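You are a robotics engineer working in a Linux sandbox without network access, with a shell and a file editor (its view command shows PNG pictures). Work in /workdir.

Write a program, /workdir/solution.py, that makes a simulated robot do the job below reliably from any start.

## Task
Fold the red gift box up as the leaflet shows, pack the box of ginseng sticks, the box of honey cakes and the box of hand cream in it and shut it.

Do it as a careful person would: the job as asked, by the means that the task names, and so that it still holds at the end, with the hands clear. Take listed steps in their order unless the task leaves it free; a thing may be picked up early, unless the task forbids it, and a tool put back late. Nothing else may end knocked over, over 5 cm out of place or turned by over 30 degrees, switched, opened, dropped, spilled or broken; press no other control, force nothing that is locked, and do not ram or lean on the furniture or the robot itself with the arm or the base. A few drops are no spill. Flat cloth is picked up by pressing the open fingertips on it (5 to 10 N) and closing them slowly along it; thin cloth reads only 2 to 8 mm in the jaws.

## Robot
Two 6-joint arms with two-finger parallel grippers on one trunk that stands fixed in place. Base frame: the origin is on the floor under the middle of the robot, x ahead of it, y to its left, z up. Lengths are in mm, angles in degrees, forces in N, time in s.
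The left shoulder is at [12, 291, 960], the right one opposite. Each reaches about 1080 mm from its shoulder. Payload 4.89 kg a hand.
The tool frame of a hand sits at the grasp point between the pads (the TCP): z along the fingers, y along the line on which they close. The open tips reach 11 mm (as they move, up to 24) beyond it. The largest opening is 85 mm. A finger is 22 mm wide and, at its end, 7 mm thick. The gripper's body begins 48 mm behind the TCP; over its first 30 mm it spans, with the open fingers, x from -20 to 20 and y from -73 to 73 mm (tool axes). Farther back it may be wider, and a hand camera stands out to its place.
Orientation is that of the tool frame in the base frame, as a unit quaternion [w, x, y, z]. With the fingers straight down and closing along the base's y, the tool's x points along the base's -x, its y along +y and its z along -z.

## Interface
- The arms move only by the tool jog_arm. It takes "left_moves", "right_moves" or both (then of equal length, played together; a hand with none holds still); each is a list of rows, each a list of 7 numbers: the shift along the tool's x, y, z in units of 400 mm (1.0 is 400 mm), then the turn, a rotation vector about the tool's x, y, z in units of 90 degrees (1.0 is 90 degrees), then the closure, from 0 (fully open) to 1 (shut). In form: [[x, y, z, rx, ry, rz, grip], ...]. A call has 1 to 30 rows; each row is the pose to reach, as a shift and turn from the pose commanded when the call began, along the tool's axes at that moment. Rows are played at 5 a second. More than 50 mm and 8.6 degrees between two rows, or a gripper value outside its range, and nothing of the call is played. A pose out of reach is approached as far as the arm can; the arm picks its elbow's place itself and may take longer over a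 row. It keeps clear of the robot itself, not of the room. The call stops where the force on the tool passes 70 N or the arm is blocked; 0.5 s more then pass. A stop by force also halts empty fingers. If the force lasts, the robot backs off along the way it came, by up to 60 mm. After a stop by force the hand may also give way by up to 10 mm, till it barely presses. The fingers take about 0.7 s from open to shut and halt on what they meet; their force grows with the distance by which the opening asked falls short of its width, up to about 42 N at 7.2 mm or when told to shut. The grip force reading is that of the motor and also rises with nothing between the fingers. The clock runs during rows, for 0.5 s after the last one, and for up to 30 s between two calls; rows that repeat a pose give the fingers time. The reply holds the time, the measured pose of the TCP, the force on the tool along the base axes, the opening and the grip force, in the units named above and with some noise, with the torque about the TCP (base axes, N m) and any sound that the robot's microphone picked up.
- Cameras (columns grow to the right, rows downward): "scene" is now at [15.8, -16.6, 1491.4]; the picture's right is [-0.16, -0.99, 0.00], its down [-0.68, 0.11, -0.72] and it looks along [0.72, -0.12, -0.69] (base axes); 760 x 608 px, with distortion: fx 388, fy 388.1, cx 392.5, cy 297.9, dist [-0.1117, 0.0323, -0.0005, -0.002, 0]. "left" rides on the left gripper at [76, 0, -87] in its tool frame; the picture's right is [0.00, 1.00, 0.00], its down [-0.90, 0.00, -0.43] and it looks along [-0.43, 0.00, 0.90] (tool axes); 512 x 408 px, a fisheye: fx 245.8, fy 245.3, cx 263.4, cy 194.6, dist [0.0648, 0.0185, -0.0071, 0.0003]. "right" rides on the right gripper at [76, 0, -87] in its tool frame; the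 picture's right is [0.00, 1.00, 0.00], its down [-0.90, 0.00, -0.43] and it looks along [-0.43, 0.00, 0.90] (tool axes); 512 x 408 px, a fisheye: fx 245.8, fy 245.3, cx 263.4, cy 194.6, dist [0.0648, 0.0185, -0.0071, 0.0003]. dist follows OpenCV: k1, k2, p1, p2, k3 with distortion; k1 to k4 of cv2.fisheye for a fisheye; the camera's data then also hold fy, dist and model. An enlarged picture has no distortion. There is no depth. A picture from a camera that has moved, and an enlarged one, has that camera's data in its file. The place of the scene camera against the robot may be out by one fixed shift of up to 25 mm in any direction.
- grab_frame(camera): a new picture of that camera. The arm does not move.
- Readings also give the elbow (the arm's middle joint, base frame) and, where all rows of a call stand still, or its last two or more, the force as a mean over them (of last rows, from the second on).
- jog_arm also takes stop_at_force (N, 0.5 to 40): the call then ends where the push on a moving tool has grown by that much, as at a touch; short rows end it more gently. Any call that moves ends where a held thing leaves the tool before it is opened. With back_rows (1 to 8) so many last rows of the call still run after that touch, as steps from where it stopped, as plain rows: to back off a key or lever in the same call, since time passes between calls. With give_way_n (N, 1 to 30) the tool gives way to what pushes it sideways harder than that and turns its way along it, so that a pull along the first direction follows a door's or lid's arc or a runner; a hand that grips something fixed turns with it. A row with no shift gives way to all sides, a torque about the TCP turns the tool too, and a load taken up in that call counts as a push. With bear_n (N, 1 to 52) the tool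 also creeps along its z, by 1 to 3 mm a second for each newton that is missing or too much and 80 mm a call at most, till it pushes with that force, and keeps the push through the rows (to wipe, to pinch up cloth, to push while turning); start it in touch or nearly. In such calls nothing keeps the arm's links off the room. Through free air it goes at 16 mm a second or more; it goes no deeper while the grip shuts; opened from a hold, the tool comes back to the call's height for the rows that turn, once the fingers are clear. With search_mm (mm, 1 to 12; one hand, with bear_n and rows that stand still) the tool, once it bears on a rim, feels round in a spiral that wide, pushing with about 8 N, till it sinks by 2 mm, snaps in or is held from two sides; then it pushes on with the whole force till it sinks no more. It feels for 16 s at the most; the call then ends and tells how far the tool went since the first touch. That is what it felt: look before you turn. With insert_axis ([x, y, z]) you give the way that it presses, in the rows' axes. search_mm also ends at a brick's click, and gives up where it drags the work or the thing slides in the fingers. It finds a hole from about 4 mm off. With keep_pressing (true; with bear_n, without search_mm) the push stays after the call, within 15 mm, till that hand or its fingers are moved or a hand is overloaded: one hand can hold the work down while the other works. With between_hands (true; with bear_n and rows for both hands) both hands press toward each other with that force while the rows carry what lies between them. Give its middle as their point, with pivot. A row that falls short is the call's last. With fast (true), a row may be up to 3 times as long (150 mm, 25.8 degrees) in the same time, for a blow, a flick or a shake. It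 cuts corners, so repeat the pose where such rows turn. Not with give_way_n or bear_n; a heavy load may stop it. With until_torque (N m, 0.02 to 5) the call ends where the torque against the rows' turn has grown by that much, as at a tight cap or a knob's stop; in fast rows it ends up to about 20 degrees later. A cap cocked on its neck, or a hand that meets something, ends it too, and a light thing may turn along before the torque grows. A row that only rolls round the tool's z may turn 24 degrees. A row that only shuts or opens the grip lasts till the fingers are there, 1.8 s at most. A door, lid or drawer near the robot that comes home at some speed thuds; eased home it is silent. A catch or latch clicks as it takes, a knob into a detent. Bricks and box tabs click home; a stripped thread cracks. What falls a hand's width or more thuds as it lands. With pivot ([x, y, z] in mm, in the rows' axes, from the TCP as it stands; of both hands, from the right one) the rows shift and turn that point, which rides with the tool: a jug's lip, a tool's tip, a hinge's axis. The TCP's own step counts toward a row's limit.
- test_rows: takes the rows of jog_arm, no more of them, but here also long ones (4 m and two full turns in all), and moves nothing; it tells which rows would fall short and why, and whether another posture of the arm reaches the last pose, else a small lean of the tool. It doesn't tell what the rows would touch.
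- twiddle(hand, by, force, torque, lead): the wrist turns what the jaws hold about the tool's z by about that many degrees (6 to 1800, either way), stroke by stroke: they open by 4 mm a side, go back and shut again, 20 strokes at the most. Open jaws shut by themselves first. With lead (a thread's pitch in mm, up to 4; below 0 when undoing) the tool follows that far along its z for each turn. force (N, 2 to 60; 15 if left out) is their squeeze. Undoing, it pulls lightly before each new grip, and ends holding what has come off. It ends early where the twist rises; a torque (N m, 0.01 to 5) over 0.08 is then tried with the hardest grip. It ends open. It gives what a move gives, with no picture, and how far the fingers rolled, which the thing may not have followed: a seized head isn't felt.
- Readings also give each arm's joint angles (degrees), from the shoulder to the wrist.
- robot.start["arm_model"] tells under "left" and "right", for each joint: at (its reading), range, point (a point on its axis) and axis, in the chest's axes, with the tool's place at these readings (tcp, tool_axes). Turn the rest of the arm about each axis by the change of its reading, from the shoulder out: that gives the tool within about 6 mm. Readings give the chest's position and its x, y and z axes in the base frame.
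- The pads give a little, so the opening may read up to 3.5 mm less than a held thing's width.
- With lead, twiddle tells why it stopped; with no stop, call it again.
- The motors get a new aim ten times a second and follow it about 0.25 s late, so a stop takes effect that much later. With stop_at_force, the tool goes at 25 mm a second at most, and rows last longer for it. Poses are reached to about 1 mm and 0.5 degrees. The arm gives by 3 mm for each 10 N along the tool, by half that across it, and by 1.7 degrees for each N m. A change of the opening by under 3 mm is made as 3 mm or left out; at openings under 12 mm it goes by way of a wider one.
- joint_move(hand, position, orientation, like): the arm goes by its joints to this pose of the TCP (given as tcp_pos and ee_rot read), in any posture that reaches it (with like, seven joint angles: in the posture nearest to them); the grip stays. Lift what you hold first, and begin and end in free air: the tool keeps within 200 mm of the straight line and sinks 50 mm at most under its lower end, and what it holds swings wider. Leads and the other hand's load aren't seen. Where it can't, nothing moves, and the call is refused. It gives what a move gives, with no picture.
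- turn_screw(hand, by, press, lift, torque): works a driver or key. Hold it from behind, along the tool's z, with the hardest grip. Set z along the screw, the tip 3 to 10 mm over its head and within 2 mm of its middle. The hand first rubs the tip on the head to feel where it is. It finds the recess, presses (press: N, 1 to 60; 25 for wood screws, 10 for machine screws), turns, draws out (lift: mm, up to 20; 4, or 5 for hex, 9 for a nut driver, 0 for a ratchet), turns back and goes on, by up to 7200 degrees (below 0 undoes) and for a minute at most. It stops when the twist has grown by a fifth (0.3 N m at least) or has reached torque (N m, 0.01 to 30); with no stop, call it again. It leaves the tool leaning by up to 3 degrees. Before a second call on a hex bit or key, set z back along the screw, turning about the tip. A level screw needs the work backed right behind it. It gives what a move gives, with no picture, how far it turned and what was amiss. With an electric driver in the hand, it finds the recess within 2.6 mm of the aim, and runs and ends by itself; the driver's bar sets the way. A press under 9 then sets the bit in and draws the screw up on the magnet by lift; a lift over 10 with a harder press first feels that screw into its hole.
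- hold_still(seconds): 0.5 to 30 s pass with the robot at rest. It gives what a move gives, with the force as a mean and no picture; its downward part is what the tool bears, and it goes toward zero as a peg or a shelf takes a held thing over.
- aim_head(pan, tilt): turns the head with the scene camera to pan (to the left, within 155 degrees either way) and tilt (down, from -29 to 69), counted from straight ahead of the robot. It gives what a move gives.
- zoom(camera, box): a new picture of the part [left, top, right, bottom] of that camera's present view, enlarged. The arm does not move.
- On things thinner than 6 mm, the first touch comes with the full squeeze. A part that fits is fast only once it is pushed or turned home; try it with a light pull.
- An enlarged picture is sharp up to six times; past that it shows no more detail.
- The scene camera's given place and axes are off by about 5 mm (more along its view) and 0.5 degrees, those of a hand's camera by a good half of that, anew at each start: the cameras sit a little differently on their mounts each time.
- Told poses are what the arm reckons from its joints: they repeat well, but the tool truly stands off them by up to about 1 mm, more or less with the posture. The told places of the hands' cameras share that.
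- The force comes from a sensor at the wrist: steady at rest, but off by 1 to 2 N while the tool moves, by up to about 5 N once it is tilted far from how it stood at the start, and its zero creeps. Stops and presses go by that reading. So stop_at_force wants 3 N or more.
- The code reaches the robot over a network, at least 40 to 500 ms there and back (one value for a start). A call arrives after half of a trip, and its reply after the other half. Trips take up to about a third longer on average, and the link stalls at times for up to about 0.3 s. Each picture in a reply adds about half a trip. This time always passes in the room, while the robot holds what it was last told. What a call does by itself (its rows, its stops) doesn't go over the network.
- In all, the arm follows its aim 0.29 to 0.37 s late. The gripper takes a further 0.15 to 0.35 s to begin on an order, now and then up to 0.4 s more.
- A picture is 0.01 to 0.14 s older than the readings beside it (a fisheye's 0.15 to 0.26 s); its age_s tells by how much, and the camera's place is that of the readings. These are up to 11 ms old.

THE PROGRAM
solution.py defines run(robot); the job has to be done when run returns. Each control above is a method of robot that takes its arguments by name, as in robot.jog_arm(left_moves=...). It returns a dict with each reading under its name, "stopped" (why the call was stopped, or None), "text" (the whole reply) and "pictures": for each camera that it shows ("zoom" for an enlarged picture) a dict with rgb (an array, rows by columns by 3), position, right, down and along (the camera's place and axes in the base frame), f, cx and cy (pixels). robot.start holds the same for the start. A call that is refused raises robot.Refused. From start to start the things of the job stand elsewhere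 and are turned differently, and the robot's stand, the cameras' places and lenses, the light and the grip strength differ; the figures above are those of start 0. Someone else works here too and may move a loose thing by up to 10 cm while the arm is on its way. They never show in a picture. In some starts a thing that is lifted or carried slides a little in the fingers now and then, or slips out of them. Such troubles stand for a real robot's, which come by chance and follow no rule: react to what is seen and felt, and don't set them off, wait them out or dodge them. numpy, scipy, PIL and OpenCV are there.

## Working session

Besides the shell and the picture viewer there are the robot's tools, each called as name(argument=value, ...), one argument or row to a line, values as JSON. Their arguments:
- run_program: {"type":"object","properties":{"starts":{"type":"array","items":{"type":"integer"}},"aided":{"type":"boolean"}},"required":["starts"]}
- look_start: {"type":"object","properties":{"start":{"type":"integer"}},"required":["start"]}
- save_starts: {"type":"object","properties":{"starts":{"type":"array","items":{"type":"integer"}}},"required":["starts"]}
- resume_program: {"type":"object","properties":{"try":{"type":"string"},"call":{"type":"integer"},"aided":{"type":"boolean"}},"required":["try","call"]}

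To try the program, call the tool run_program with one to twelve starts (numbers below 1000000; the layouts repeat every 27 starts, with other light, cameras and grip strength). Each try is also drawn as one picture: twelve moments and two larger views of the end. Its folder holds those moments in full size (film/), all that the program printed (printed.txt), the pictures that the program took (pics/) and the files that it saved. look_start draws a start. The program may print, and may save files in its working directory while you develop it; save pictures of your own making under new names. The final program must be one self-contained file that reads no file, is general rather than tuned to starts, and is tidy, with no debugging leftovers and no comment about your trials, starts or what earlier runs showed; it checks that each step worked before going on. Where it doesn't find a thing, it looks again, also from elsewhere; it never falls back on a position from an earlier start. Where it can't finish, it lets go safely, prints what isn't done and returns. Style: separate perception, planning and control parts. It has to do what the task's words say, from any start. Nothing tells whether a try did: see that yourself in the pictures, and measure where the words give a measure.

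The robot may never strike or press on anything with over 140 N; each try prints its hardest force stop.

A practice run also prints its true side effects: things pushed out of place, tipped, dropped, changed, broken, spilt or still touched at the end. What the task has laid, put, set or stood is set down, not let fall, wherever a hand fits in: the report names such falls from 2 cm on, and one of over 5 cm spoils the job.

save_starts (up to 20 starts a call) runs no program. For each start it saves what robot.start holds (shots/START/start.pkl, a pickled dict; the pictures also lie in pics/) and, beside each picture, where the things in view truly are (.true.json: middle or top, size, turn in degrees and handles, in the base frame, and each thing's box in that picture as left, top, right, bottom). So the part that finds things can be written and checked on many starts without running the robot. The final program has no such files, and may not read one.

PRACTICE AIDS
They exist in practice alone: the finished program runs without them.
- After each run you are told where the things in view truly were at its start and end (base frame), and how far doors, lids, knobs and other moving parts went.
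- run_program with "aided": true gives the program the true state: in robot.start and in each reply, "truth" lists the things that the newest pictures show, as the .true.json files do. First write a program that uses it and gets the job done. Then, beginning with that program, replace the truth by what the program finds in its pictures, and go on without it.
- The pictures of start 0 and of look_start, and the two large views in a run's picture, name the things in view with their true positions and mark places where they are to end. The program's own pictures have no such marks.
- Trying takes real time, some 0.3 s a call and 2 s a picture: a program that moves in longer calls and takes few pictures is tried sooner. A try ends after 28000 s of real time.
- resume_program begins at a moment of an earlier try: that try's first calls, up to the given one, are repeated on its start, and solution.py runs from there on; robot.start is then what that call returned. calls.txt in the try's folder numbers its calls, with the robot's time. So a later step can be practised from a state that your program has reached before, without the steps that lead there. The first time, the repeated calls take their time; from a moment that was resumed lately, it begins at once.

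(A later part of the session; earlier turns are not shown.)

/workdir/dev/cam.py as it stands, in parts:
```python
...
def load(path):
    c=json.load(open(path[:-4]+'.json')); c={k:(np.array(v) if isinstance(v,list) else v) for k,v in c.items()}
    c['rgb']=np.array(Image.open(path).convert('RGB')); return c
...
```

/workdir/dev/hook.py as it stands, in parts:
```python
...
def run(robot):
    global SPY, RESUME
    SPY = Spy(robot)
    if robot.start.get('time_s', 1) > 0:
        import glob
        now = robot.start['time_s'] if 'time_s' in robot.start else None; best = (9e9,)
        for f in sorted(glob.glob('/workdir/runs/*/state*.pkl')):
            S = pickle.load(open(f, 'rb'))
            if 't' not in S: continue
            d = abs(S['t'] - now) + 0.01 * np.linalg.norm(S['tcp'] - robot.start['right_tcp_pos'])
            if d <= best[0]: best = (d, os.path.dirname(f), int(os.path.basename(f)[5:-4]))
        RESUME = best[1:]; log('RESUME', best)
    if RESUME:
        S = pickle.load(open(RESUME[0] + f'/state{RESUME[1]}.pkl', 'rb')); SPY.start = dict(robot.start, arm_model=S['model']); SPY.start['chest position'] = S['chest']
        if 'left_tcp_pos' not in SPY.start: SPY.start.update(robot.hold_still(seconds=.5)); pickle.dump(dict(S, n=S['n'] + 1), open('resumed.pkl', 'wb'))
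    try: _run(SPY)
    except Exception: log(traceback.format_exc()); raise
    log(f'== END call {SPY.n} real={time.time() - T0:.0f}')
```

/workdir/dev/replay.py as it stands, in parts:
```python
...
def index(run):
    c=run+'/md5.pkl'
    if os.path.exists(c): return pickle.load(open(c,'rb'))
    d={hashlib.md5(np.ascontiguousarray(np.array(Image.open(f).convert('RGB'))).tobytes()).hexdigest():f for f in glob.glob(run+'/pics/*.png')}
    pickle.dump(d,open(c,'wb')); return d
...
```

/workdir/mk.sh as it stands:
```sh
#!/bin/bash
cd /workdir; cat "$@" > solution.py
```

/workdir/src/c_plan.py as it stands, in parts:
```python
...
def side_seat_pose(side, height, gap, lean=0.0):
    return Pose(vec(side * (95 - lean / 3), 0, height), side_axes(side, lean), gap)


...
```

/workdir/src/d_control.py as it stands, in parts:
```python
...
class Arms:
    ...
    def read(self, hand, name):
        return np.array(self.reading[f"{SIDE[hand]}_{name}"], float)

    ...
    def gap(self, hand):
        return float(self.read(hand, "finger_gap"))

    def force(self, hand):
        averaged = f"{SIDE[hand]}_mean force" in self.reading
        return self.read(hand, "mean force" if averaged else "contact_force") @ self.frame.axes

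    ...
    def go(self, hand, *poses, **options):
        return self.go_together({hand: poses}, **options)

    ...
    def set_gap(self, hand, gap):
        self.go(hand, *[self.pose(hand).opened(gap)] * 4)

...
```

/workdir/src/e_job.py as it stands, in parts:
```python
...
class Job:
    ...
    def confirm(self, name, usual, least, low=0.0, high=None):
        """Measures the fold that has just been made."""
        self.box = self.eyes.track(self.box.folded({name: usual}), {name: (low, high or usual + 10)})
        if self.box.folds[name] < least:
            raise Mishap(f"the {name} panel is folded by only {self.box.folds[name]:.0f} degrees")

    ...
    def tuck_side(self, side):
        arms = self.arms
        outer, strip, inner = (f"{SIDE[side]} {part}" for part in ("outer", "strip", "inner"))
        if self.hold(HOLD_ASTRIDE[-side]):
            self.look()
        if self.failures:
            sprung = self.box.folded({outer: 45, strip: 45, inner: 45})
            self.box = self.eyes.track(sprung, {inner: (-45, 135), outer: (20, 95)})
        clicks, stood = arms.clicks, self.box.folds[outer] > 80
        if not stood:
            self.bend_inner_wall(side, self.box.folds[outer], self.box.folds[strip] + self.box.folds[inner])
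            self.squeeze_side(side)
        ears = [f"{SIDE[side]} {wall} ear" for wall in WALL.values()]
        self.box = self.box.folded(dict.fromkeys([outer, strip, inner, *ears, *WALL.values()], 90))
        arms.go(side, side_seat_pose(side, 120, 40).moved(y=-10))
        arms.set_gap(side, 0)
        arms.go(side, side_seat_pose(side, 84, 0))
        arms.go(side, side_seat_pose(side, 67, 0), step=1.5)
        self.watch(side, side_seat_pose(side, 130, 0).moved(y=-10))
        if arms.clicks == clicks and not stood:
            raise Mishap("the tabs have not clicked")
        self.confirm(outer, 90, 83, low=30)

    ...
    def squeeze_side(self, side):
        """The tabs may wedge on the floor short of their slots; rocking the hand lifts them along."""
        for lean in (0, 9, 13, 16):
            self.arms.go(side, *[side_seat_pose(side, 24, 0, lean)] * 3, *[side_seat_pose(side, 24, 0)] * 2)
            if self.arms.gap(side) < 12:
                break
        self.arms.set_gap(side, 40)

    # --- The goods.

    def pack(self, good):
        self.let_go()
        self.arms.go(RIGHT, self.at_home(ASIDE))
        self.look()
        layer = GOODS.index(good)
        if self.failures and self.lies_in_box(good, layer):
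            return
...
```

```bash
cd /workdir && python3 - <<'E'
import pickle,numpy as np
f='runs/060_start540002/state11.pkl'
S=pickle.load(open(f,'rb'))
S['box']=(np.array([580.3,54.0,724.28]),-89.0,S['box'][2]); S['force_me']=1
pickle.dump(S,open(f,'wb'))
E
sed -i "s/d = abs(S\['t'\] - now) + 0.01 \* np.linalg.norm(S\['tcp'\] - robot.start\['right_tcp_pos'\])/d = abs(S['t'] - now) + (0 if 'force_me' in S else 0.01) * np.linalg.norm(S['tcp'] - robot.start['right_tcp_pos'])/" dev/hook.py
grep -n force_me dev/hook.py | cut -c1-120
cat > dev/x.py <<'E'
STOP_AFTER = 11
TRIES = 1
def squeeze_side(self, side):
    arms = self.arms
    for lean in (0, 9, 13, 16):
        arms.go(side, *[side_seat_pose(side, 24, 0, lean)] * 3, *[side_seat_pose(side, 24, 0)] * 2)
        if arms.gap(side) < 12:
            break
    c = arms.clicks
    arms.set_gap(side, 13)
    for z in (18, 15, 12, 9, 6, 3, 0):
        arms.go(side, side_seat_pose(side, z, 13), step=1.5)
        if arms.force(side)[2] > 32: break
    arms.go(side, side_seat_pose(side, 24, 13), step=5)
    arms.set_gap(side, 40)
Job.squeeze_side = squeeze_side
E
./mk.sh src/*.py dev/hook.py dev/x.py; grep -n "squeeze_side\|tuck_side" runs/05[0-1]*/log.txt | cut -c1-250 | head -30
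```

```text
131:            d = abs(S['t'] - now) + (0 if 'force_me' in S else 0.01) * np.linalg.norm(S['tcp'] - robot.start['right_
runs/050_start215/log.txt:173:#205 squeeze_side:3 l[-88.5   0.   29.6] F[14.9 -0.6 10.9] g24 r[88.9 -1.2  2.9] F[-0.   1.  28.5] g56 |  
runs/050_start215/log.txt:174:#206 squeeze_side:3 l[-92.7   0.1  28.4] F[ 3.2 -0.4  9. ] g15 r[88.8 -1.2  2.9] F[ 0.1  0.8 28.6] g56 | ls=72 li=101 
runs/050_start215/log.txt:175:#207 squeeze_side:3 l[-95.2   0.5  25.9] F[-3.5  3.1  4.6] g10 r[88.7 -1.3  2.9] F[-0.   0.7 28.8] g56 | ls=81  heard: click, click
runs/050_start215/log.txt:176:#208 squeeze_side:6 l[-94.4  -0.8  24.7] F[ 0.1 -0.1  0.4] g40 r[88.7 -1.3  2.9] F[ 0.2  0.6 29. ] g56 | li=98 
runs/050_start215/log.txt:177:#209 tuck_side:13 l[-94.2 -10.6 120.5] F[ 0.2 -0.8  0. ] g40 r[88.7 -1.3  2.9] F[ 0.5  0.8 28.7] g56 |  
runs/050_start215/log.txt:178:#210 tuck_side:14 l[-93.9 -10.8 120.4] F[-0.7 -0.7 -0.1] g0 r[88.7 -1.3  2.9] F[ 0.3  0.6 28.9] g56 |  
runs/050_start215/log.txt:179:#211 tuck_side:15 l[-94.3  -0.5  84.4] F[ 0.1 -0.5  0.5] g0 r[88.7 -1.3  2.8] F[ 0.4  0.8 28.9] g56 |  
runs/050_start215/log.txt:180:#212 tuck_side:16 l[-93.4  -0.3  78.3] F[ 0.5 -4.7 24.7] g0 r[88.8 -1.2  2.9] F[ 0.3  1.2 28. ] g56 | ls=92 li=88 
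runs/050_start215/log.txt:213:#253 squeeze_side:3 l[-90.6  -2.4   9.9] F[ 0.  -0.4 30. ] g53 r[88.8 -0.2 28.5] F[-13.6   1.    9.1] g24 |  
runs/050_start215/log.txt:214:#254 squeeze_side:3 l[-90.5  -2.5   9.9] F[ 0.  -0.4 29.6] g53 r[92.4  0.3 27.7] F[-3.5 -0.3  8. ] g17 | rs=76 ri=96 
runs/050_start215/log.txt:215:#255 squeeze_side:3 l[-90.4  -2.4   9.9] F[-0.4 -0.7 29.8] g53 r[95.5  0.5 25.5] F[3.2 1.5 4.9] g9 | rs=70 ri=110 
runs/050_start215/log.txt:216:#256 squeeze_side:6 l[-90.5  -2.4   9.9] F[-0.5 -1.  30. ] g53 r[94.5 -0.4 24.5] F[0.2 0.3 0.4] g40 | rs=77 ri=102 
runs/050_start215/log.txt:217:#257 tuck_side:13 l[-90.5  -2.4   9.9] F[-0.4 -0.7 29.7] g53 r[ 95.3 -10.2 120. ] F[ 0.4  0.  -0.1] g40 |  
runs/050_start215/log.txt:218:#258 tuck_side:14 l[-90.5  -2.4   9.9] F[-0.4 -0.9 30. ] g53 r[ 95.6 -10.4 120. ] F[-0.1  0.1  0.1] g0 |  
runs/050_start215/log.txt:219:#259 tuck_side:15 l[-90.4  -2.4   9.9] F[-0.3 -0.7 30. ] g53 r[94.4 -0.5 84.3] F[0.8 0.2 0.2] g0 |  
runs/050_start215/log.txt:220:#260 tuck_side:16 l[-90.4  -2.5   9.9] F[ 0.2  0.5 29.1] g53 r[94.  -0.1 78.2] F[ 0.1 -3.8 22.9] g0 | rs=91 ri=89  heard: click, click
runs/050_start217/log.txt:157:#187 squeeze_side:3 l[-88.5  -0.   27.3] F[16.6  0.5  8.4] g24 r[89.5 -2.7  3.1] F[-3.   0.2 26.3] g56 |  
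runs/050_start217/log.txt:158:#188 squeeze_side:3 l[-92.6   0.2  27. ] F[ 4.8 -1.9 10.3] g16 r[89.3 -2.7  3.1] F[-2.5  0.8 26. ] g56 | ls=75 li=97 
runs/050_start217/log.txt:159:#189 squeeze_side:3 l[-96.    0.6  25.3] F[-2.3 -1.9  7.9] g9 r[89.3 -2.7  3.1] F[-2.9  0.4 26.1] g56 | ls=81 li=100  heard: click, click
runs/050_start217/log.txt:160:#190 squeeze_side:6 l[-94.8   0.1  23.4] F[-0.3 -0.4  0.2] g40 r[89.3 -2.8  3.1] F[-2.2  0.  26.6] g56 |  
runs/050_start217/log.txt:161:#191 tuck_side:13 l[-95.1 -10.2 119.1] F[-0.2 -0.5  0.2] g40 r[89.3 -2.8  3.1] F[-1.8  0.3 26.3] g56 |  
runs/050_start217/log.txt:162:#192 tuck_side:14 l[-95.4 -10.2 119.1] F[-0.  -0.3  0.3] g0 r[89.4 -2.8  3.1] F[-2.4  0.3 26.3] g56 |  
runs/050_start217/log.txt:163:#193 tuck_side:15 l[-95.8  -0.1  83.5] F[ 0.1 -0.3  0.6] g0 r[89.3 -2.8  3.1] F[-2.  -0.1 26.2] g56 |  
runs/050_start217/log.txt:164:#194 tuck_side:16 l[-93.8   0.1  78.1] F[ 1.  -7.1 28. ] g0 r[89.5 -2.8  3.1] F[-2.3  1.2 25.2] g56 | ls=94 li=86 
runs/050_start217/log.txt:193:#229 squeeze_side:3 l[-91.5  -3.2   9.7] F[ 0.4 -0.6 29.9] g53 r[88.3  0.5 29.4] F[-13.2   1.   10.4] g24 |  
runs/050_start217/log.txt:194:#230 squeeze_side:3 l[-91.4  -3.2   9.7] F[ 0.3 -0.4 29.7] g53 r[91.2  0.7 29.8] F[-6.4  0.6 12.5] g18 | rs=81 ri=89 
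runs/050_start217/log.txt:195:#231 squeeze_side:3 l[-91.5  -3.2   9.7] F[ 0.1 -0.3 29.7] g53 r[94.9  0.8 27.2] F[1.9 3.4 9.2] g10 | rs=78 ri=102 
runs/050_start217/log.txt:196:#232 squeeze_side:6 l[-91.4  -3.2   9.7] F[ 0.2 -1.1 30.3] g53 r[94.3 -0.4 23.4] F[-0.7  0.8  0.5] g40 | ri=99  heard: click, click
runs/050_start217/log.txt:197:#233 tuck_side:13 l[-91.4  -3.2   9.7] F[-0.3 -0.9 30.3] g53 r[ 94.4 -10.8 119.2] F[-0.2  0.1 -0.9] g40 |  
runs/050_start217/log.txt:198:#234 tuck_side:14 l[-91.4  -3.2   9.7] F[ 0.3 -1.1 30.1] g53 r[ 94.4 -10.1 119.1] F[-0.5  0.5 -0.6] g0 |  
```

resume_program(
  try="060_start540002",
  call=185,
  aided=true,
)

```text
start 540002: the program ran to its end; ended at 445 s after 28 calls; force stops 0; side effects: none; picture: runs/062_start540002/film.png
truly, at the start (base frame, mm): red gift box middle [718.0, -179.0, 726.0], turned -15.0 degrees; box of ginseng sticks middle [954.0, -453.0, 737.0], turned -36.0 degrees; red gift box inside top [719.0, -175.0, 728.0], turned -15.0 degrees; box of honey cakes middle [1008.0, -378.0, 737.0], turned -36.0 degrees; box of hand cream middle [1062.0, -304.0, 737.0], turned -36.0 degrees; red gift box left lid wing middle [656.0, 35.0, 726.0], turned to 0.0 degrees (shut 90.0, open 0.0); red gift box left back ear middle [625.0, -56.0, 726.0], turned to 0.0 degrees (shut 90.0, open 0.0); red gift box left front ear middle [576.0, -240.0, 726.0], turned to -0.0 degrees (shut 90.0, open 0.0); red gift box left inner wall middle [508.0, -124.0, 726.0], turned to 0.0 degrees (shut 90.0, open 0.0); red gift box left wall top middle [547.0, -134.0, 726.0], turned to 0.0 degrees (shut 90.0, open 0.0); red gift box left outer wall middle [586.0, -145.0, 726.0], turned to -0.0 degrees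 (shut 90.0, open 0.0); red gift box lid middle [767.0, 6.0, 726.0], turned to -0.0 degrees (shut 90.0, open 0.0); red gift box back wall middle [743.0, -86.0, 726.0], turned to -0.0 degrees (shut 90.0, open 0.0); red gift box front wall middle [693.0, -272.0, 726.0], turned to 0.0 degrees (shut 90.0, open 0.0); red gift box tuck flap middle [790.0, 94.0, 726.0], turned to -0.0 degrees (shut 90.0, open 0.0); red gift box right lid wing middle [878.0, -24.0, 726.0], turned to 0.0 degrees (shut 90.0, open 0.0)
truly, at the end (base frame, mm): red gift box middle [578.0, 56.0, 726.0], turned -89.0 degrees; box of ginseng sticks middle [954.0, -453.0, 737.0], turned -36.0 degrees; red gift box inside top [582.0, 56.0, 728.0], turned -89.0 degrees; box of honey cakes middle [1008.0, -378.0, 737.0], turned -36.0 degrees; box of hand cream middle [1062.0, -304.0, 737.0], turned -36.0 degrees; red gift box left wall top middle [576.0, 203.0, 787.0], turned to 37.3 degrees (shut 90.0, open 0.0); red gift box right inner wall middle [582.0, -161.0, 727.0], turned to -0.0 degrees (shut 90.0, open 0.0); red gift box right lid wing middle [643.0, -58.0, 859.0], turned to 2.2 degrees (shut 90.0, open 0.0); red gift box left lid wing middle [640.0, 172.0, 859.0], turned to 1.3 degrees (shut 90.0, open 0.0); red gift box left inner wall middle [576.0, 168.0, 804.0], turned to 71.2 degrees (shut 90.0, open 0.0); red gift box right wall top middle [581.0, -121.0, 727.0], turned to 0.2 degrees (shut 90.0, open 0.0); red gift box left outer wall middle [576.0, 178.0, 755.0], turned to 49.9 degrees (shut 90.0, open 0.0); red gift box right front ear middle [546.0, -40.0, 763.0], turned to 88.9 degrees (shut 90.0, open 0.0); red gift box right outer wall middle [580.0, -80.0, 727.0], turned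 to 0.0 degrees (shut 90.0, open 0.0); red gift box left front ear middle [543.0, 152.0, 763.0], turned to 86.3 degrees (shut 90.0, open 0.0); red gift box right back ear middle [614.0, -40.0, 764.0], turned to 85.9 degrees (shut 90.0, open 0.0)
truly, parts that move: red gift box left lid wing turns from 90 (shut) to 0 (open) degrees: 0 at the start, 0 to 1.4 on the way, 1.3 at the end; red gift box left back ear turns from 90 (shut) to 0 (open) degrees: 0 at the start, 0 to 90 on the way, 86.4 at the end; red gift box left front ear turns from 90 (shut) to 0 (open) degrees: -0 at the start, -0 to 90 on the way, 86.3 at the end; red gift box left inner wall turns from 90 (shut) to 0 (open) degrees: 0 at the start, 0 to 124.3 on the way, 71.2 at the end; red gift box left wall top turns from 90 (shut) to 0 (open) degrees: 0 at the start, 0 to 69.3 on the way, 37.3 at the end; red gift box left outer wall turns from 90 (shut) to 0 (open) degrees: -0 at the start, -0 to 90.4 on the way, 49.9 at the end; red gift box lid turns from 90 (shut) to 0 (open) degrees: -0 at the start, -0 to 0.3 on the way, 0.3 at the end; red gift box back wall turns from 90 (shut) to 0 (open) degrees: -0 at the start, -0 to 88.8 on the way, 87.5 at the end
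Could not lock the left inner wall: the tabs have not clicked
Not done: lock the left inner wall; raise the right outer wall; lock the right inner wall; pack the box of ginseng sticks; pack the box of honey cakes; pack the box of hand cream; turn in the right wing; turn in the left wing; crease the flap; shut the lid
```

```bash
cd /workdir && cat runs/062*/log.txt | cut -c1-230
```

```text
RESUME (np.float64(0.0), '/workdir/runs/061_start540002', 11)
== STEP 11 after call 185 t=390.4 real=1: lock the left inner wall
#186 bend_inner_wall:4 l[-116.6    2.1  103.6] F[-1.6  2.   0.7] g70 r[93.5  3.1  2.6] F[ 0.9 -0.9 25.1] g58 | F=88 lfe=89 lbe=89 lo=88 ls=4 li=16 rfe=89 rbe=86 BOX[2.1 3.3 1.1]y1t0 ginse[517.5 363.5  12.1]y53t0 honey[443.8 419.2 
#187 bend_inner_wall:8 l[-70.    1.4  71.5] F[-1.   2.5  2.4] g64 r[93.5  3.1  2.6] F[ 1.1 -0.9 25.3] g58 | ls=26 li=65 
#188 bend_inner_wall:9 l[-91.9   0.1  21.3] F[10.8  0.8  0.1] g11 r[93.3  3.1  2.5] F[ 0.4 -0.8 25.4] g58 | ls=53 li=124 
#189 squeeze_side:3 l[-93.2  -0.   21.2] F[ 1.2  0.3 -0.1] g9 r[92.8  3.   3.3] F[ 0.8 -1.2  4.3] g54 | B=88 ls=58 li=121 row 2 (left hand): the held thing left the tool; the commanded p
#190 squeeze_side:3 l[-93.2  -0.4  21.2] F[-0.2 -0.2  0.1] g9 r[92.1  2.7  2.5] F[ 1.7 11.2 26. ] g58 |  
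#191 recover_aims:3 l[-93.3  -0.4  21.3] F[-0.3 -0.7 -0. ] g9 r[92.   2.6  2.5] F[ 1.6 11.1 25.9] g58 |  
#192 squeeze_side:3 l[-93.2  -0.2  22.1] F[ 3.7 -1.8 -1.4] g9 r[91.9  2.3  2.5] F[ 1.1 10.3 26.1] g58 |  
#193 squeeze_side:7 l[-93.7   0.4  24.4] F[ 2.7 -0.1 -0.4] g14 r[92.   2.   2.7] F[ 1.7  9.7 26. ] g58 |  
#194 squeeze_side:9 l[-94.3   0.5  18.5] F[ 3.  -0.4  2.1] g14 r[92.   1.9  2.7] F[ 1.3  9.6 25.9] g58 |  
#195 squeeze_side:9 l[-93.7   0.1  15.7] F[2.5 0.6 1.6] g14 r[92.   1.8  2.7] F[ 1.6  9.2 25.9] g58 |  
#196 squeeze_side:9 l[-94.2   0.6  12.8] F[2.1 1.4 2. ] g14 r[92.   1.8  2.7] F[ 1.8  9.  26. ] g58 |  
#197 squeeze_side:9 l[-94.6   0.8   9.6] F[1.4 0.7 2.6] g14 r[92.   1.7  2.7] F[ 1.6  9.  26. ] g58 |  
#198 squeeze_side:9 l[-94.3   0.6   9.1] F[0.6 0.3 7.1] g14 r[92.   1.6  2.7] F[ 1.4  9.  25.9] g58 |  
#199 squeeze_side:9 l[-94.4   0.5   7.8] F[ 2.1 -0.4 11.5] g13 r[92.   1.6  2.7] F[ 1.5  9.1 25.8] g58 | ls=69 li=110 
#200 squeeze_side:9 l[-94.2   0.6   7.6] F[ 1.3 -2.4 19.3] g13 r[92.1  1.5  2.7] F[ 1.5  9.2 25.6] g58 |  
#201 squeeze_side:11 l[-94.3   0.5  24.1] F[ 1.5  0.6 -0.9] g14 r[92.   1.5  2.7] F[ 1.7  8.  26.2] g58 | ls=59 li=120 
#202 squeeze_side:12 l[-94.5   0.8  24.5] F[1.  0.4 0.7] g41 r[91.8  1.3  2.8] F[ 1.7  7.9 26.2] g58 | ls=54 li=109 
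#203 tuck_side:14 l[-94.9  -9.9 120.3] F[ 0.1  0.5 -0.3] g40 r[91.8  1.2  2.8] F[ 1.8  8.  25.8] g58 | lfe=86 lbe=86 ls=37 li=71 
#204 tuck_side:15 l[-94.7  -9.5 119.9] F[0.  0.3 0. ] g0 r[91.8  1.1  2.8] F[ 1.6  7.5 26.1] g58 |  
#205 tuck_side:16 l[-95.4   0.4  83.9] F[0.8 0.8 0.9] g0 r[91.8  1.1  2.8] F[ 1.4  7.3 26.5] g58 | lo=51 li=75 
#206 tuck_side:17 l[-94.7   0.9  76.9] F[-2.3 -3.7 23.9] g0 r[91.7  1.   2.8] F[ 1.4  8.4 25.7] g58 | li=80 
#207 watch:1 r[91.8  0.8  2.7] F[ 2.2  7.  26.2] g58 |  
!! Could not lock the left inner wall: the tabs have not clicked
#208 watch:1 r[91.8  0.9  2.7] F[ 1.6  6.9 26.3] g58 |  
#209 lift_off:3 r[92.5 -3.3  4. ] F[0.7 1.5 1.9] g54 |  BOX[ 1.  -0.7  1.1]y-0t0 row 3 (right hand): the held thing left the tool; the commanded 
#210 recover_aims:3 r[92.6 -3.5  4.2] F[1.1 0.4 1.3] g53 |  
#211 lift_off:3 r[91.5 -3.7  4. ] F[1.1 0.6 1.6] g53 |  
#212 lift_off:4 r[ 90.6  -4.4 129. ] F[-0.2  0.  -1.1] g53 |  
#213 watch:1 | li=71 
!! Not done: lock the left inner wall; raise the right outer wall; lock the right inner wall; pack the box of ginseng sticks; pack the box of honey cakes; pack the box of hand cream; turn in the right wing; turn in the left wing; 
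== END call 213 real=147
```

```bash
cd /workdir && rm -f runs/061*/state*.pkl runs/062*/state*.pkl && sed -i "s/if d <= best\[0\]: best/if 'force_me' in S: d -= 0.02\n            if d <= best[0]: best/" dev/hook.py && cat > dev/x.py <<'E'
STOP_AFTER = 11
TRIES = 1
def squeeze_side(self, side):
    arms = self.arms
    for lean in (0, 9, 13, 16):
        arms.go(side, *[side_seat_pose(side, 24, 0, lean)] * 3, *[side_seat_pose(side, 24, 0)] * 2)
        if arms.gap(side) < 12:
            break
    c = arms.clicks
    for z in (21, 18, 15, 12, 9, 6):
        arms.go(side, side_seat_pose(side, z, 0), step=1.5)
        if arms.force(side)[2] > 45: break
    arms.set_gap(side, 40)
Job.squeeze_side = squeeze_side
E
./mk.sh src/*.py dev/hook.py dev/x.py
```

```text
(no output)
```

resume_program(
  try="060_start540002",
  call=185,
  aided=true,
)

```text
start 540002: the program ran to its end; ended at 436 s after 22 calls; force stops 0; side effects: none; picture: runs/063_start540002/film.png
truly, at the start (base frame, mm): red gift box middle [718.0, -179.0, 726.0], turned -15.0 degrees; box of ginseng sticks middle [954.0, -453.0, 737.0], turned -36.0 degrees; red gift box inside top [719.0, -175.0, 728.0], turned -15.0 degrees; box of honey cakes middle [1008.0, -378.0, 737.0], turned -36.0 degrees; box of hand cream middle [1062.0, -304.0, 737.0], turned -36.0 degrees; red gift box left lid wing middle [656.0, 35.0, 726.0], turned to 0.0 degrees (shut 90.0, open 0.0); red gift box left back ear middle [625.0, -56.0, 726.0], turned to 0.0 degrees (shut 90.0, open 0.0); red gift box left front ear middle [576.0, -240.0, 726.0], turned to -0.0 degrees (shut 90.0, open 0.0); red gift box left inner wall middle [508.0, -124.0, 726.0], turned to 0.0 degrees (shut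 90.0, open 0.0); red gift box left wall top middle [547.0, -134.0, 726.0], turned to 0.0 degrees (shut 90.0, open 0.0); red gift box left outer wall middle [586.0, -145.0, 726.0], turned to -0.0 degrees (shut 90.0, open 0.0); red gift box lid middle [767.0, 6.0, 726.0], turned to -0.0 degrees (shut 90.0, open 0.0); red gift box back wall middle [743.0, -86.0, 726.0], turned to -0.0 degrees (shut 90.0, open 0.0); red gift box front wall middle [693.0, -272.0, 726.0], turned to 0.0 degrees (shut 90.0, open 0.0); red gift box tuck flap middle [790.0, 94.0, 726.0], turned to -0.0 degrees (shut 90.0, open 0.0); red gift box right lid wing middle [878.0, -24.0, 726.0], turned to 0.0 degrees (shut 90.0, open 0.0)
truly, at the end (base frame, mm): red gift box middle [582.0, 54.0, 726.0], turned -89.0 degrees; box of ginseng sticks middle [954.0, -453.0, 737.0], turned -36.0 degrees; red gift box inside top [586.0, 54.0, 728.0], turned -89.0 degrees; box of honey cakes middle [1008.0, -378.0, 737.0], turned -36.0 degrees; box of hand cream middle [1062.0, -304.0, 737.0], turned -36.0 degrees; red gift box left wall top middle [578.0, 200.0, 788.0], turned to 39.2 degrees (shut 90.0, open 0.0); red gift box right inner wall middle [587.0, -163.0, 727.0], turned to -0.0 degrees (shut 90.0, open 0.0); red gift box right lid wing middle [646.0, -59.0, 859.0], turned to 2.2 degrees (shut 90.0, open 0.0); red gift box left lid wing middle [641.0, 171.0, 859.0], turned to 1.3 degrees (shut 90.0, open 0.0); red gift box left inner wall middle [579.0, 165.0, 803.0], turned to 72.0 degrees (shut 90.0, open 0.0); red gift box right wall top middle [586.0, -123.0, 727.0], turned to 0.2 degrees (shut 90.0, open 0.0); red gift box left outer wall middle [579.0, 176.0, 756.0], turned to 50.6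 degrees (shut 90.0, open 0.0); red gift box right front ear middle [550.0, -42.0, 763.0], turned to 88.9 degrees (shut 90.0, open 0.0); red gift box right outer wall middle [585.0, -82.0, 727.0], turned to 0.0 degrees (shut 90.0, open 0.0); red gift box left front ear middle [546.0, 150.0, 763.0], turned to 86.3 degrees (shut 90.0, open 0.0); red gift box right back ear middle [618.0, -42.0, 763.0], turned to 85.9 degrees (shut 90.0, open 0.0)
truly, parts that move: red gift box left lid wing turns from 90 (shut) to 0 (open) degrees: 0 at the start, 0 to 1.4 on the way, 1.3 at the end; red gift box left back ear turns from 90 (shut) to 0 (open) degrees: 0 at the start, 0 to 90 on the way, 86.7 at the end; red gift box left front ear turns from 90 (shut) to 0 (open) degrees: -0 at the start, -0 to 90 on the way, 86.3 at the end; red gift box left inner wall turns from 90 (shut) to 0 (open) degrees: 0 at the start, 0 to 123.4 on the way, 72 at the end; red gift box left wall top turns from 90 (shut) to 0 (open) degrees: 0 at the start, 0 to 77 on the way, 39.2 at the end; red gift box left outer wall turns from 90 (shut) to 0 (open) degrees: -0 at the start, -0 to 90.4 on the way, 50.6 at the end; red gift box lid turns from 90 (shut) to 0 (open) degrees: -0 at the start, -0 to 0.3 on the way, 0.3 at the end; red gift box back wall turns from 90 (shut) to 0 (open) degrees: -0 at the start, -0 to 88.8 on the way, 88.3 at the end
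Could not lock the left inner wall: the tabs have not clicked
Not done: lock the left inner wall; raise the right outer wall; lock the right inner wall; pack the box of ginseng sticks; pack the box of honey cakes; pack the box of hand cream; turn in the right wing; turn in the left wing; crease the flap; shut the lid
```

```bash
cd /workdir && cat runs/063*/log.txt | cut -c1-200
```

```text
RESUME (np.float64(-0.02), '/workdir/runs/060_start540002', 11)
== STEP 11 after call 185 t=390.4 real=1: lock the left inner wall
#186 bend_inner_wall:4 l[-116.9    2.4  103.8] F[-1.6  1.7  0.9] g70 r[91.5  2.1  3.2] F[ 0.8 -0.8 25.2] g58 | F=88 lfe=89 lbe=89 lo=89 ls=4 li=17 rfe=89 rbe=86 BOX[0.  1.7 1.7]y1t0 ginse[513.4 364.8 
#187 bend_inner_wall:8 l[-70.3   1.5  71.9] F[-0.2  2.7  2.5] g64 r[91.5  2.1  3.2] F[ 1.  -1.3 25.4] g58 | ls=22 li=69 
#188 bend_inner_wall:9 l[-93.2   0.4  22.4] F[ 5.1 -0.8  0.8] g12 r[91.6  2.1  3.2] F[ 1.  -1.1 25.3] g58 | ls=53 li=123 
#189 squeeze_side:3 l[-94.4   0.3  22.5] F[2.3 1.4 0.1] g9 r[91.3  2.1  3.2] F[ 0.8 -1.1 25.4] g58 | ls=58 
#190 squeeze_side:8 l[-94.4   0.4  21.8] F[1.  1.8 3.3] g9 r[91.5  2.1  3.2] F[ 0.8 -1.  25.2] g58 | li=121 
#191 squeeze_side:8 l[-94.4   0.4  21.8] F[ 0.2 -0.9 11.4] g9 r[91.5  2.1  3.2] F[ 1.  -0.5 25.1] g58 |  
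#192 squeeze_side:8 l[-94.4   0.4  21.7] F[-1.  -2.9 19.2] g9 r[91.5  2.1  3.2] F[ 1.2 -0.1 24.5] g58 |  
#193 squeeze_side:8 l[-94.4   0.6  21.7] F[-1.6 -4.2 25.8] g9 r[91.5  2.1  3.3] F[ 1.1 -0.1 24.4] g58 |  
#194 squeeze_side:8 l[-94.4   0.6  21.5] F[-2.2 -5.5 30.3] g9 r[91.5  2.1  3.3] F[ 0.7  0.8 24.2] g58 | ls=61 
#195 squeeze_side:8 l[-94.5   1.3  18.1] F[-2.9 -5.8 30.9] g9 r[91.5  2.1  3.3] F[ 1.1  0.8 24.2] g58 | B=88 li=118 
#196 squeeze_side:10 l[-94.1   0.3   9.5] F[ 2.6 -2.1 10.3] g40 r[91.5  2.2  3.2] F[ 1.1 -0.3 24.9] g58 | ls=77 li=102 
#197 tuck_side:14 l[-95.   -9.6 119.5] F[ 1.   0.3 -0.4] g40 r[91.5  2.2  3.1] F[ 1.4 -0.4 24.8] g58 | lfe=86 lbe=86 ls=38 li=72 
#198 tuck_side:15 l[-95.1 -10.1 119.3] F[ 0.8  0.4 -0.1] g0 r[91.6  2.2  3.1] F[ 1.2 -0.8 25.1] g58 |  
#199 tuck_side:16 l[-94.7   0.5  84. ] F[0.2 0.9 0.9] g0 r[91.5  2.2  3.1] F[ 1.4 -0.8 25.6] g58 | lo=52 
#200 tuck_side:17 l[-94.6   0.3  77.7] F[-2.3 -3.2 25.6] g0 r[91.5  2.2  3.2] F[ 1.   0.4 24.1] g58 | li=78 
#201 watch:1 r[91.6  2.2  3.1] F[ 1.7 -0.6 25.5] g58 |  
!! Could not lock the left inner wall: the tabs have not clicked
#202 watch:1 r[91.6  2.2  3.1] F[ 1.1 -0.5 25.1] g58 |  
#203 lift_off:3 r[92.4 -0.   5. ] F[1.  1.4 1.7] g53 |  row 3 (right hand): the held thing left the tool; the commanded 
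#204 recover_aims:3 r[92.4 -0.6  5.4] F[1.2 0.3 1.2] g53 |  
#205 lift_off:3 r[91.2  1.5 10. ] F[ 0.7  0.3 -0.6] g53 |  
#206 lift_off:4 r[ 90.9   1.7 128.8] F[-0.6  0.8 -0.9] g53 |  
#207 watch:1 | li=72 
!! Not done: lock the left inner wall; raise the right outer wall; lock the right inner wall; pack the box of ginseng sticks; pack the box of honey cakes; pack the box of hand cream; turn in the right
== END call 207 real=122
```

```bash
cd /workdir && rm -f runs/063*/state*.pkl && cat > dev/x.py <<'E'
STOP_AFTER = 11
TRIES = 1
_sq = Job.squeeze_side
def squeeze_side(self, side):
    arms = self.arms
    clicks = arms.clicks
    _sq(self, side)
    if arms.clicks > clicks: return
    arms.set_gap(side, 13)
    for height in (3, -3, -3, -5):
        arms.go(side, side_seat_pose(side, height, 13), step=3)
        if arms.clicks > clicks: break
        arms.set_gap(side, 0)
        arms.set_gap(side, 13)
    arms.go(side, side_seat_pose(side, 24, 13), step=5)
    arms.set_gap(side, 40)
Job.squeeze_side = squeeze_side
E
./mk.sh src/*.py dev/hook.py dev/x.py
```

```text
(no output)
```

resume_program(
  try="060_start540002",
  call=185,
  aided=true,
)

```text
start 540002: the program ran to its end; ended at 433 s after 20 calls; force stops 0; side effects: gift box is still touched; gift box right side is still touched; picture: runs/064_start540002/film.png
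truly, at the start (base frame, mm): red gift box middle [718.0, -179.0, 726.0], turned -15.0 degrees; box of ginseng sticks middle [954.0, -453.0, 737.0], turned -36.0 degrees; red gift box inside top [719.0, -175.0, 728.0], turned -15.0 degrees; box of honey cakes middle [1008.0, -378.0, 737.0], turned -36.0 degrees; box of hand cream middle [1062.0, -304.0, 737.0], turned -36.0 degrees; red gift box left lid wing middle [656.0, 35.0, 726.0], turned to 0.0 degrees (shut 90.0, open 0.0); red gift box left back ear middle [625.0, -56.0, 726.0], turned to 0.0 degrees (shut 90.0, open 0.0); red gift box left front ear middle [576.0, -240.0, 726.0], turned to -0.0 degrees (shut 90.0, open 0.0); red gift box left inner wall middle [508.0, -124.0, 726.0], turned to 0.0 degrees (shut 90.0, open 0.0); red gift box left wall top middle [547.0, -134.0, 726.0], turned to 0.0 degrees (shut 90.0, open 0.0); red gift box left outer wall middle [586.0, -145.0, 726.0], turned to -0.0 degrees (shut 90.0, open 0.0); red gift box lid middle [767.0, 6.0, 726.0], turned to -0.0 degrees (shut 90.0, open 0.0); red gift box back wall middle [743.0, -86.0, 726.0], turned to -0.0 degrees (shut 90.0, open 0.0); red gift box front wall middle [693.0, -272.0, 726.0], turned to 0.0 degrees (shut 90.0, open 0.0); red gift box tuck flap middle [790.0, 94.0, 726.0], turned to -0.0 degrees (shut 90.0, open 0.0); red gift box right lid wing middle [878.0, -24.0, 726.0], turned to 0.0 degrees (shut 90.0, open 0.0)
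truly, at the end (base frame, mm): red gift box middle [582.0, 54.0, 726.0], turned -88.0 degrees; box of ginseng sticks middle [954.0, -453.0, 737.0], turned -36.0 degrees; red gift box inside top [586.0, 54.0, 728.0], turned -88.0 degrees; box of honey cakes middle [1008.0, -378.0, 737.0], turned -36.0 degrees; box of hand cream middle [1062.0, -304.0, 737.0], turned -36.0 degrees; red gift box right front ear middle [552.0, -42.0, 763.0], turned to 88.9 degrees (shut 90.0, open 0.0); red gift box right back ear middle [619.0, -42.0, 763.0], turned to 85.9 degrees (shut 90.0, open 0.0); red gift box right outer wall middle [586.0, -82.0, 726.0], turned to -0.0 degrees (shut 90.0, open 0.0); red gift box right wall top middle [587.0, -123.0, 726.0], turned to 0.2 degrees (shut 90.0, open 0.0); red gift box front wall middle [522.0, 52.0, 764.0], turned to 88.6 degrees (shut 90.0, open 0.0); red gift box back wall middle [642.0, 56.0, 764.0], turned to 88.5 degrees (shut 90.0, open 0.0); red gift box right inner wall middle [589.0, -163.0, 727.0], turned to -0.0 degrees (shut 90.0, open 0.0); red gift box right lid wing middle [647.0, -59.0, 859.0], turned to 2.2 degrees (shut 90.0, open 0.0); red gift box lid middle [644.0, 56.0, 859.0], turned to 0.3 degrees (shut 90.0, open 0.0); red gift box left inner wall middle [580.0, 145.0, 765.0], turned to 94.1 degrees (shut 90.0, open 0.0); red gift box left front ear middle [546.0, 148.0, 763.0], turned to 89.5 degrees (shut 90.0, open 0.0)
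truly, parts that move: red gift box left lid wing turns from 90 (shut) to 0 (open) degrees: 0 at the start, 0 to 1.4 on the way, 1.3 at the end; red gift box left back ear turns from 90 (shut) to 0 (open) degrees: 0 at the start, 0 to 90.1 on the way, 90 at the end; red gift box left front ear turns from 90 (shut) to 0 (open) degrees: -0 at the start, -0 to 90.1 on the way, 89.5 at the end; red gift box left inner wall turns from 90 (shut) to 0 (open) degrees: 0 at the start, 0 to 124.2 on the way, 94.1 at the end; red gift box left wall top turns from 90 (shut) to 0 (open) degrees: 0 at the start, 0 to 86.4 on the way, 85.9 at the end; red gift box left outer wall turns from 90 (shut) to 0 (open) degrees: -0 at the start, -0 to 90.4 on the way, 90.3 at the end; red gift box lid turns from 90 (shut) to 0 (open) degrees: -0 at the start, -0 to 0.3 on the way, 0.3 at the end; red gift box back wall turns from 90 (shut) to 0 (open) degrees: -0 at the start, -0 to 88.8 on the way, 88.5 at the end
Not done: raise the right outer wall; lock the right inner wall; pack the box of ginseng sticks; pack the box of honey cakes; pack the box of hand cream; turn in the right wing; turn in the left wing; crease the flap; shut the lid
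```

```bash
cd /workdir && cat runs/064*/log.txt | cut -c1-200
```

```text
RESUME (np.float64(-0.02), '/workdir/runs/060_start540002', 11)
== STEP 11 after call 185 t=390.4 real=2: lock the left inner wall
#186 bend_inner_wall:4 l[-117.     2.3  103.7] F[-1.4  2.2  1.7] g70 r[91.5  2.1  3.2] F[ 0.9 -0.9 25.7] g58 | F=88 lfe=89 lbe=89 lo=89 ls=4 li=17 rfe=89 rbe=86 BOX[0.  1.7 1.7]y1t0 ginse[513.4 364.8 
#187 bend_inner_wall:8 l[-69.9   1.8  71.9] F[-0.8  2.5  2.6] g64 r[91.5  2.1  3.2] F[ 0.8 -0.5 25.7] g58 | ls=24 li=67 
#188 bend_inner_wall:9 l[-93.4   0.6  22.8] F[ 5.4 -0.1  0.8] g12 r[91.6  2.1  3.2] F[ 1.1 -0.6 25.6] g58 | ls=54 li=123 
#189 squeeze_side:3 l[-94.6   0.5  22.2] F[ 3.  -0.8  0.2] g9 r[91.5  2.2  3.2] F[ 1.1 -0.6 25.4] g58 | ls=58 
#190 squeeze_side:6 l[-95.1   0.2  24.2] F[1.5 1.3 0.9] g40 r[91.5  2.2  3.2] F[ 1.1 -0.5 25.4] g58 | ls=46 li=118 
#191 squeeze_side:5 l[-93.6   0.5  22.8] F[ 5.   1.5 -1.9] g14 r[91.4  2.2  3.2] F[ 0.9 -0.6 25.5] g58 | ls=51 li=124 
#192 squeeze_side:7 l[-94.2   0.6   8.4] F[ 2.5 -1.3 13.5] g14 r[91.4  2.1  3.2] F[ 0.8  0.1 25.2] g58 | B=88 ls=69 li=109 
#193 squeeze_side:9 l[-94.7   0.6   8.3] F[ 1.1 -1.1 14.1] g9 r[91.4  2.1  3.2] F[ 0.9  0.1 25. ] g58 |  
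#194 squeeze_side:10 l[-94.5   0.9   7.3] F[ 0.7 -0.8 11.1] g13 r[91.4  2.2  3.2] F[ 0.9  0.1 25. ] g58 | ls=80 li=99  heard: click, click
#195 squeeze_side:7 l[-94.    1.2   6.5] F[ 1.1 -3.9 24.1] g13 r[91.4  2.2  3.2] F[ 0.8  0.7 24.5] g58 | ls=86 li=94 
#196 squeeze_side:11 l[-95.2   0.8  23.2] F[0.2 0.9 0.1] g13 r[91.4  2.2  3.1] F[ 1.  -0.3 25.2] g58 |  
#197 squeeze_side:12 l[-95.5   0.8  23.7] F[0.6 0.5 0.5] g40 r[91.4  2.2  3.1] F[ 0.9 -0.4 25.3] g58 |  
#198 tuck_side:14 l[-95.  -10.  119.8] F[ 0.3  0.2 -0.2] g40 r[91.3  2.2  3.2] F[ 0.9  0.1 25. ] g58 |  
#199 tuck_side:15 l[-95.1  -9.9 119.5] F[ 0.3  0.5 -0.4] g0 r[91.4  2.2  3.1] F[ 0.9 -0.3 25.3] g58 |  
#200 tuck_side:16 l[-95.2  -0.1  83.8] F[0.3 0.5 0.6] g0 r[91.4  2.2  3.1] F[ 0.5 -0.3 24.9] g58 |  
#201 tuck_side:17 l[-94.1   0.6  78.2] F[-0.1 -3.3 28. ] g0 r[91.4  2.2  3.2] F[ 0.5  1.  24.2] g58 |  
#202 watch:1 r[91.4  2.2  3.1] F[ 1.2 -0.  25.3] g58 |  
  LOOK#205 2.4s [582.7  53.7 724.3] -88.2 moved[0.3 2.4] sup[(165, 0), (61, 1), (183, 11)] lo=94 ERR[ 0.3  0.7 -0.7] y-0.2 li-4
!! Not done: raise the right outer wall; lock the right inner wall; pack the box of ginseng sticks; pack the box of honey cakes; pack the box of hand cream; turn in the right wing; turn in the left wi
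== END call 205 real=119
```

```bash
cd /workdir && rm -f runs/064*/state*.pkl && python3 - <<'E'
f='src/e_job.py'; s=open(f).read()
old=s[s.index("    def squeeze_side(self, side):"):s.index("    # --- The goods.")]
new='''    def squeeze_side(self, side):
        """The tabs may wedge on the floor short of their slots; rocking the hand lifts them along."""
        arms, clicks = self.arms, self.arms.clicks
        for lean in (0, 9, 13, 16):
            arms.go(side, *[side_seat_pose(side, 24, 0, lean)] * 3, *[side_seat_pose(side, 24, 0)] * 2)
            if arms.gap(side) < 12:
                break
        if arms.gap(side) < 12 and arms.clicks == clicks:
            self.seat_tabs(side)
        arms.set_gap(side, 40)

    def seat_tabs(self, side):
        """The palm bears on the wall's top while the fingers work the tabs to and fro over their slots."""
        arms, clicks = self.arms, self.arms.clicks
        arms.set_gap(side, 13)
        for height in (3, -3, -3, -5):
            arms.go(side, side_seat_pose(side, height, 13), step=3)
            if arms.clicks > clicks:
                break
            arms.set_gap(side, 0)
            arms.set_gap(side, 13)
        arms.go(side, side_seat_pose(side, 24, 13), step=5)

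'''
s=s.replace(old,new)
s=s.replace("self.confirm(outer, 90, 83, low=30)","self.confirm(outer, 90, 83, low=30, high=90)")
open(f,'w').write(s)
E
cat > dev/x.py <<'E'
STOP_AFTER = 13
E
./mk.sh src/*.py dev/hook.py dev/x.py; grep -h "LOOK.* [lr]o=[89]" runs/05*/log.txt | sed 's/.*\([lr]o=[0-9]*\).*/\1/' | sort | uniq -c; sed -n '/def track/,/def calibrate/p' src/b_see.py; grep -n "def scan" -A28 src/b_see.py
```

```text
      1 lo=90
      1 lo=91
      1 lo=92
      6 lo=93
      2 lo=94
      1 lo=95
      5 ro=91
      3 ro=92
      3 ro=93
      1 ro=95
    def track(self, box, doubts):
        """The box as it is now. `doubts` gives a range for each fold that may be far from what `box` has."""
        views = self.box_views(box)
        spread = {name: 3 if abs(angle) > 5 else 1 for name, angle in box.folds.items() if name != "floor"}
        unknown = (0, {}) if self.calibrated else (3, HAND_MOUNT_SPREAD)
        for start in (box, *views[::-1]):
            if isinstance(start, View):
                start = search_box(start, box, 132, 12, np.arange(-32, 33, 4))
                start = search_box(views[-1], start, 12, 3, np.arange(-4, 5, 2)) if self.calibrated else start
            found = fit_box(views, start, self.mounts, spread, *unknown)[0]
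            for name, (low, high) in doubts.items():
                found = found.folded({name: scan_fold(views, found, name, low, high)})
            if doubts:
                found = fit_box(views, found, self.mounts, spread, *unknown, reaches=(4, 2.5))[0]
            confirmed, contradicted = support(views, found)
            if confirmed > 60 + 4 * contradicted:
                return found
        raise Mishap("the gift box can't be made out")

    def spot_from_head(self, good, middle, reach):
        spot = find_good(self.close_up(plane_grid(middle, reach * 0.8, reach * 0.8)), good, middle, reach)
        return spot and find_good(self.close_up(plane_grid(spot.middle, 120, 120)), good, spot.middle, 160)

    def spot_from_hand(self, hand, good, middle):
        return find_good(self.view(SIDE[hand]), good, middle, 200)

    def sees_in_box(self, good, box, height, hand=None):
        view = self.view(SIDE[hand]) if hand else self.close_up(plane_grid(box.origin + 40 * Z, 150, 150))
        return share_in_box(view, good, box, height) > 0.3

    def sees_past(self, hand, points):
        """Whether the hand's camera finds no card at most of the points."""
        return is_card(self.view(SIDE[hand]).colours(points[None])).mean() < 0.5
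203:def scan_fold(views, box, name, low, high, step=2.5):
204-    """The fold angle in a range that explains most edges; where the views can't tell, the one that `box` has."""
205-    carried = {name}
206-    for other, panel in PANELS.items():
207-        if panel.parent in carried:
208-            carried.add(other)
209-    moves = np.array([panel in carried for panel in PANELS])
210-    hinge, axis = vec(*PANELS[name].hinge, 0), PANELS[name].axis
211-
212-    def score(angle):
213-        total = -0.1 * min(abs(angle - box.folds[name]), 50)
214-        for view in views:
215-            edges = Edges(view, box.folded({name: angle}))
216-            radius = np.linalg.norm(np.cross(edges.flat - hinge, axis), axis=1)
217-            slack = 2 + np.radians(step) * radius * moves[edges.panel]
218-            merit = np.nan_to_num(1 - (edges.shifts(slack) / slack) ** 2) - 0.5 * edges.contradicted()
219-            total += merit @ edges.weights()
220-        return total
221-
222-    return max(np.arange(low, high + step, step), key=score)
223-
224-
225-def fit_box(views, box, mounts, fold_spread, height_spread=0.0, mount_spread=None, reaches=(10, 5, 3, 2.5)):
226-    """Robust least squares on the edges. What is given a spread is fitted along with the box's place.
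227-    Returns the box and the cameras' mounts."""
228-    mount_spread = mount_spread or {}
229-    names, cameras = list(fold_spread), list(mount_spread)
230-    spread = np.concatenate([[30, 30, height_spread + 1e-6, 10], list(fold_spread.values()), *mount_spread.values()])
231-
```

resume_program(
  try="060_start540002",
  call=185,
  aided=true,
)

```text
start 540002: the program ran to its end; ended at 518 s after 65 calls; force stops 0; side effects: gift box left roll is still touched; picture: runs/065_start540002/film.png
truly, at the start (base frame, mm): red gift box middle [718.0, -179.0, 726.0], turned -15.0 degrees; box of ginseng sticks middle [954.0, -453.0, 737.0], turned -36.0 degrees; red gift box inside top [719.0, -175.0, 728.0], turned -15.0 degrees; box of honey cakes middle [1008.0, -378.0, 737.0], turned -36.0 degrees; box of hand cream middle [1062.0, -304.0, 737.0], turned -36.0 degrees; red gift box left lid wing middle [656.0, 35.0, 726.0], turned to 0.0 degrees (shut 90.0, open 0.0); red gift box left back ear middle [625.0, -56.0, 726.0], turned to 0.0 degrees (shut 90.0, open 0.0); red gift box left front ear middle [576.0, -240.0, 726.0], turned to -0.0 degrees (shut 90.0, open 0.0); red gift box left inner wall middle [508.0, -124.0, 726.0], turned to 0.0 degrees (shut 90.0, open 0.0); red gift box left wall top middle [547.0, -134.0, 726.0], turned to 0.0 degrees (shut 90.0, open 0.0); red gift box left outer wall middle [586.0, -145.0, 726.0], turned to -0.0 degrees (shut 90.0, open 0.0); red gift box lid middle [767.0, 6.0, 726.0], turned to -0.0 degrees (shut 90.0, open 0.0); red gift box back wall middle [743.0, -86.0, 726.0], turned to -0.0 degrees (shut 90.0, open 0.0); red gift box front wall middle [693.0, -272.0, 726.0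], turned to 0.0 degrees (shut 90.0, open 0.0); red gift box tuck flap middle [790.0, 94.0, 726.0], turned to -0.0 degrees (shut 90.0, open 0.0); red gift box right lid wing middle [878.0, -24.0, 726.0], turned to 0.0 degrees (shut 90.0, open 0.0)
truly, at the end (base frame, mm): red gift box middle [582.0, 54.0, 727.0], turned -89.0 degrees; box of ginseng sticks middle [954.0, -453.0, 737.0], turned -36.0 degrees; red gift box inside top [586.0, 54.0, 728.0], turned -89.0 degrees; box of honey cakes middle [1008.0, -378.0, 737.0], turned -36.0 degrees; box of hand cream middle [1062.0, -304.0, 737.0], turned -36.0 degrees; red gift box left inner wall middle [580.0, 146.0, 764.0], turned to 86.9 degrees (shut 90.0, open 0.0); red gift box left outer wall middle [580.0, 152.0, 764.0], turned to 90.3 degrees (shut 90.0, open 0.0); red gift box left front ear middle [547.0, 149.0, 763.0], turned to 89.9 degrees (shut 90.0, open 0.0); red gift box left wall top middle [580.0, 149.0, 801.0], turned to 93.4 degrees (shut 90.0, open 0.0); red gift box front wall middle [522.0, 53.0, 764.0], turned to 89.4 degrees (shut 90.0, open 0.0); red gift box back wall middle [641.0, 56.0, 764.0], turned to 89.4 degrees (shut 90.0, open 0.0); red gift box left lid wing middle [639.0, 171.0, 859.0], turned to 1.2 degrees (shut 90.0, open 0.0); red gift box lid middle [642.0, 56.0, 859.0], turned to 0.3 degrees (shut 90.0, open 0.0); red gift box right inner wall middle [584.0, -37.0, 764.0], turned to 85.9 degrees (shut 90.0, open 0.0); red gift box right front ear middle [551.0, -41.0, 763.0], turned to 89.5 degrees (shut 90.0, open 0.0); red gift box right outer wall middle [584.0, -44.0, 765.0], turned to 89.6 degrees (shut 90.0, open 0.0)
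truly, parts that move: red gift box left lid wing turns from 90 (shut) to 0 (open) degrees: 0 at the start, 0 to 1.4 on the way, 1.2 at the end; red gift box left back ear turns from 90 (shut) to 0 (open) degrees: 0 at the start, 0 to 90 on the way, 89.9 at the end; red gift box left front ear turns from 90 (shut) to 0 (open) degrees: -0 at the start, -0 to 90 on the way, 89.9 at the end; red gift box left inner wall turns from 90 (shut) to 0 (open) degrees: 0 at the start, 0 to 122.8 on the way, 86.9 at the end; red gift box left wall top turns from 90 (shut) to 0 (open) degrees: 0 at the start, 0 to 93.4 on the way, 93.4 at the end; red gift box left outer wall turns from 90 (shut) to 0 (open) degrees: -0 at the start, -0 to 90.4 on the way, 90.3 at the end; red gift box lid turns from 90 (shut) to 0 (open) degrees: -0 at the start, -0 to 0.3 on the way, 0.3 at the end; red gift box back wall turns from 90 (shut) to 0 (open) degrees: -0 at the start, -0 to 89.4 on the way, 89.4 at the end
Not done: pack the box of ginseng sticks; pack the box of honey cakes; pack the box of hand cream; turn in the right wing; turn in the left wing; crease the flap; shut the lid
```

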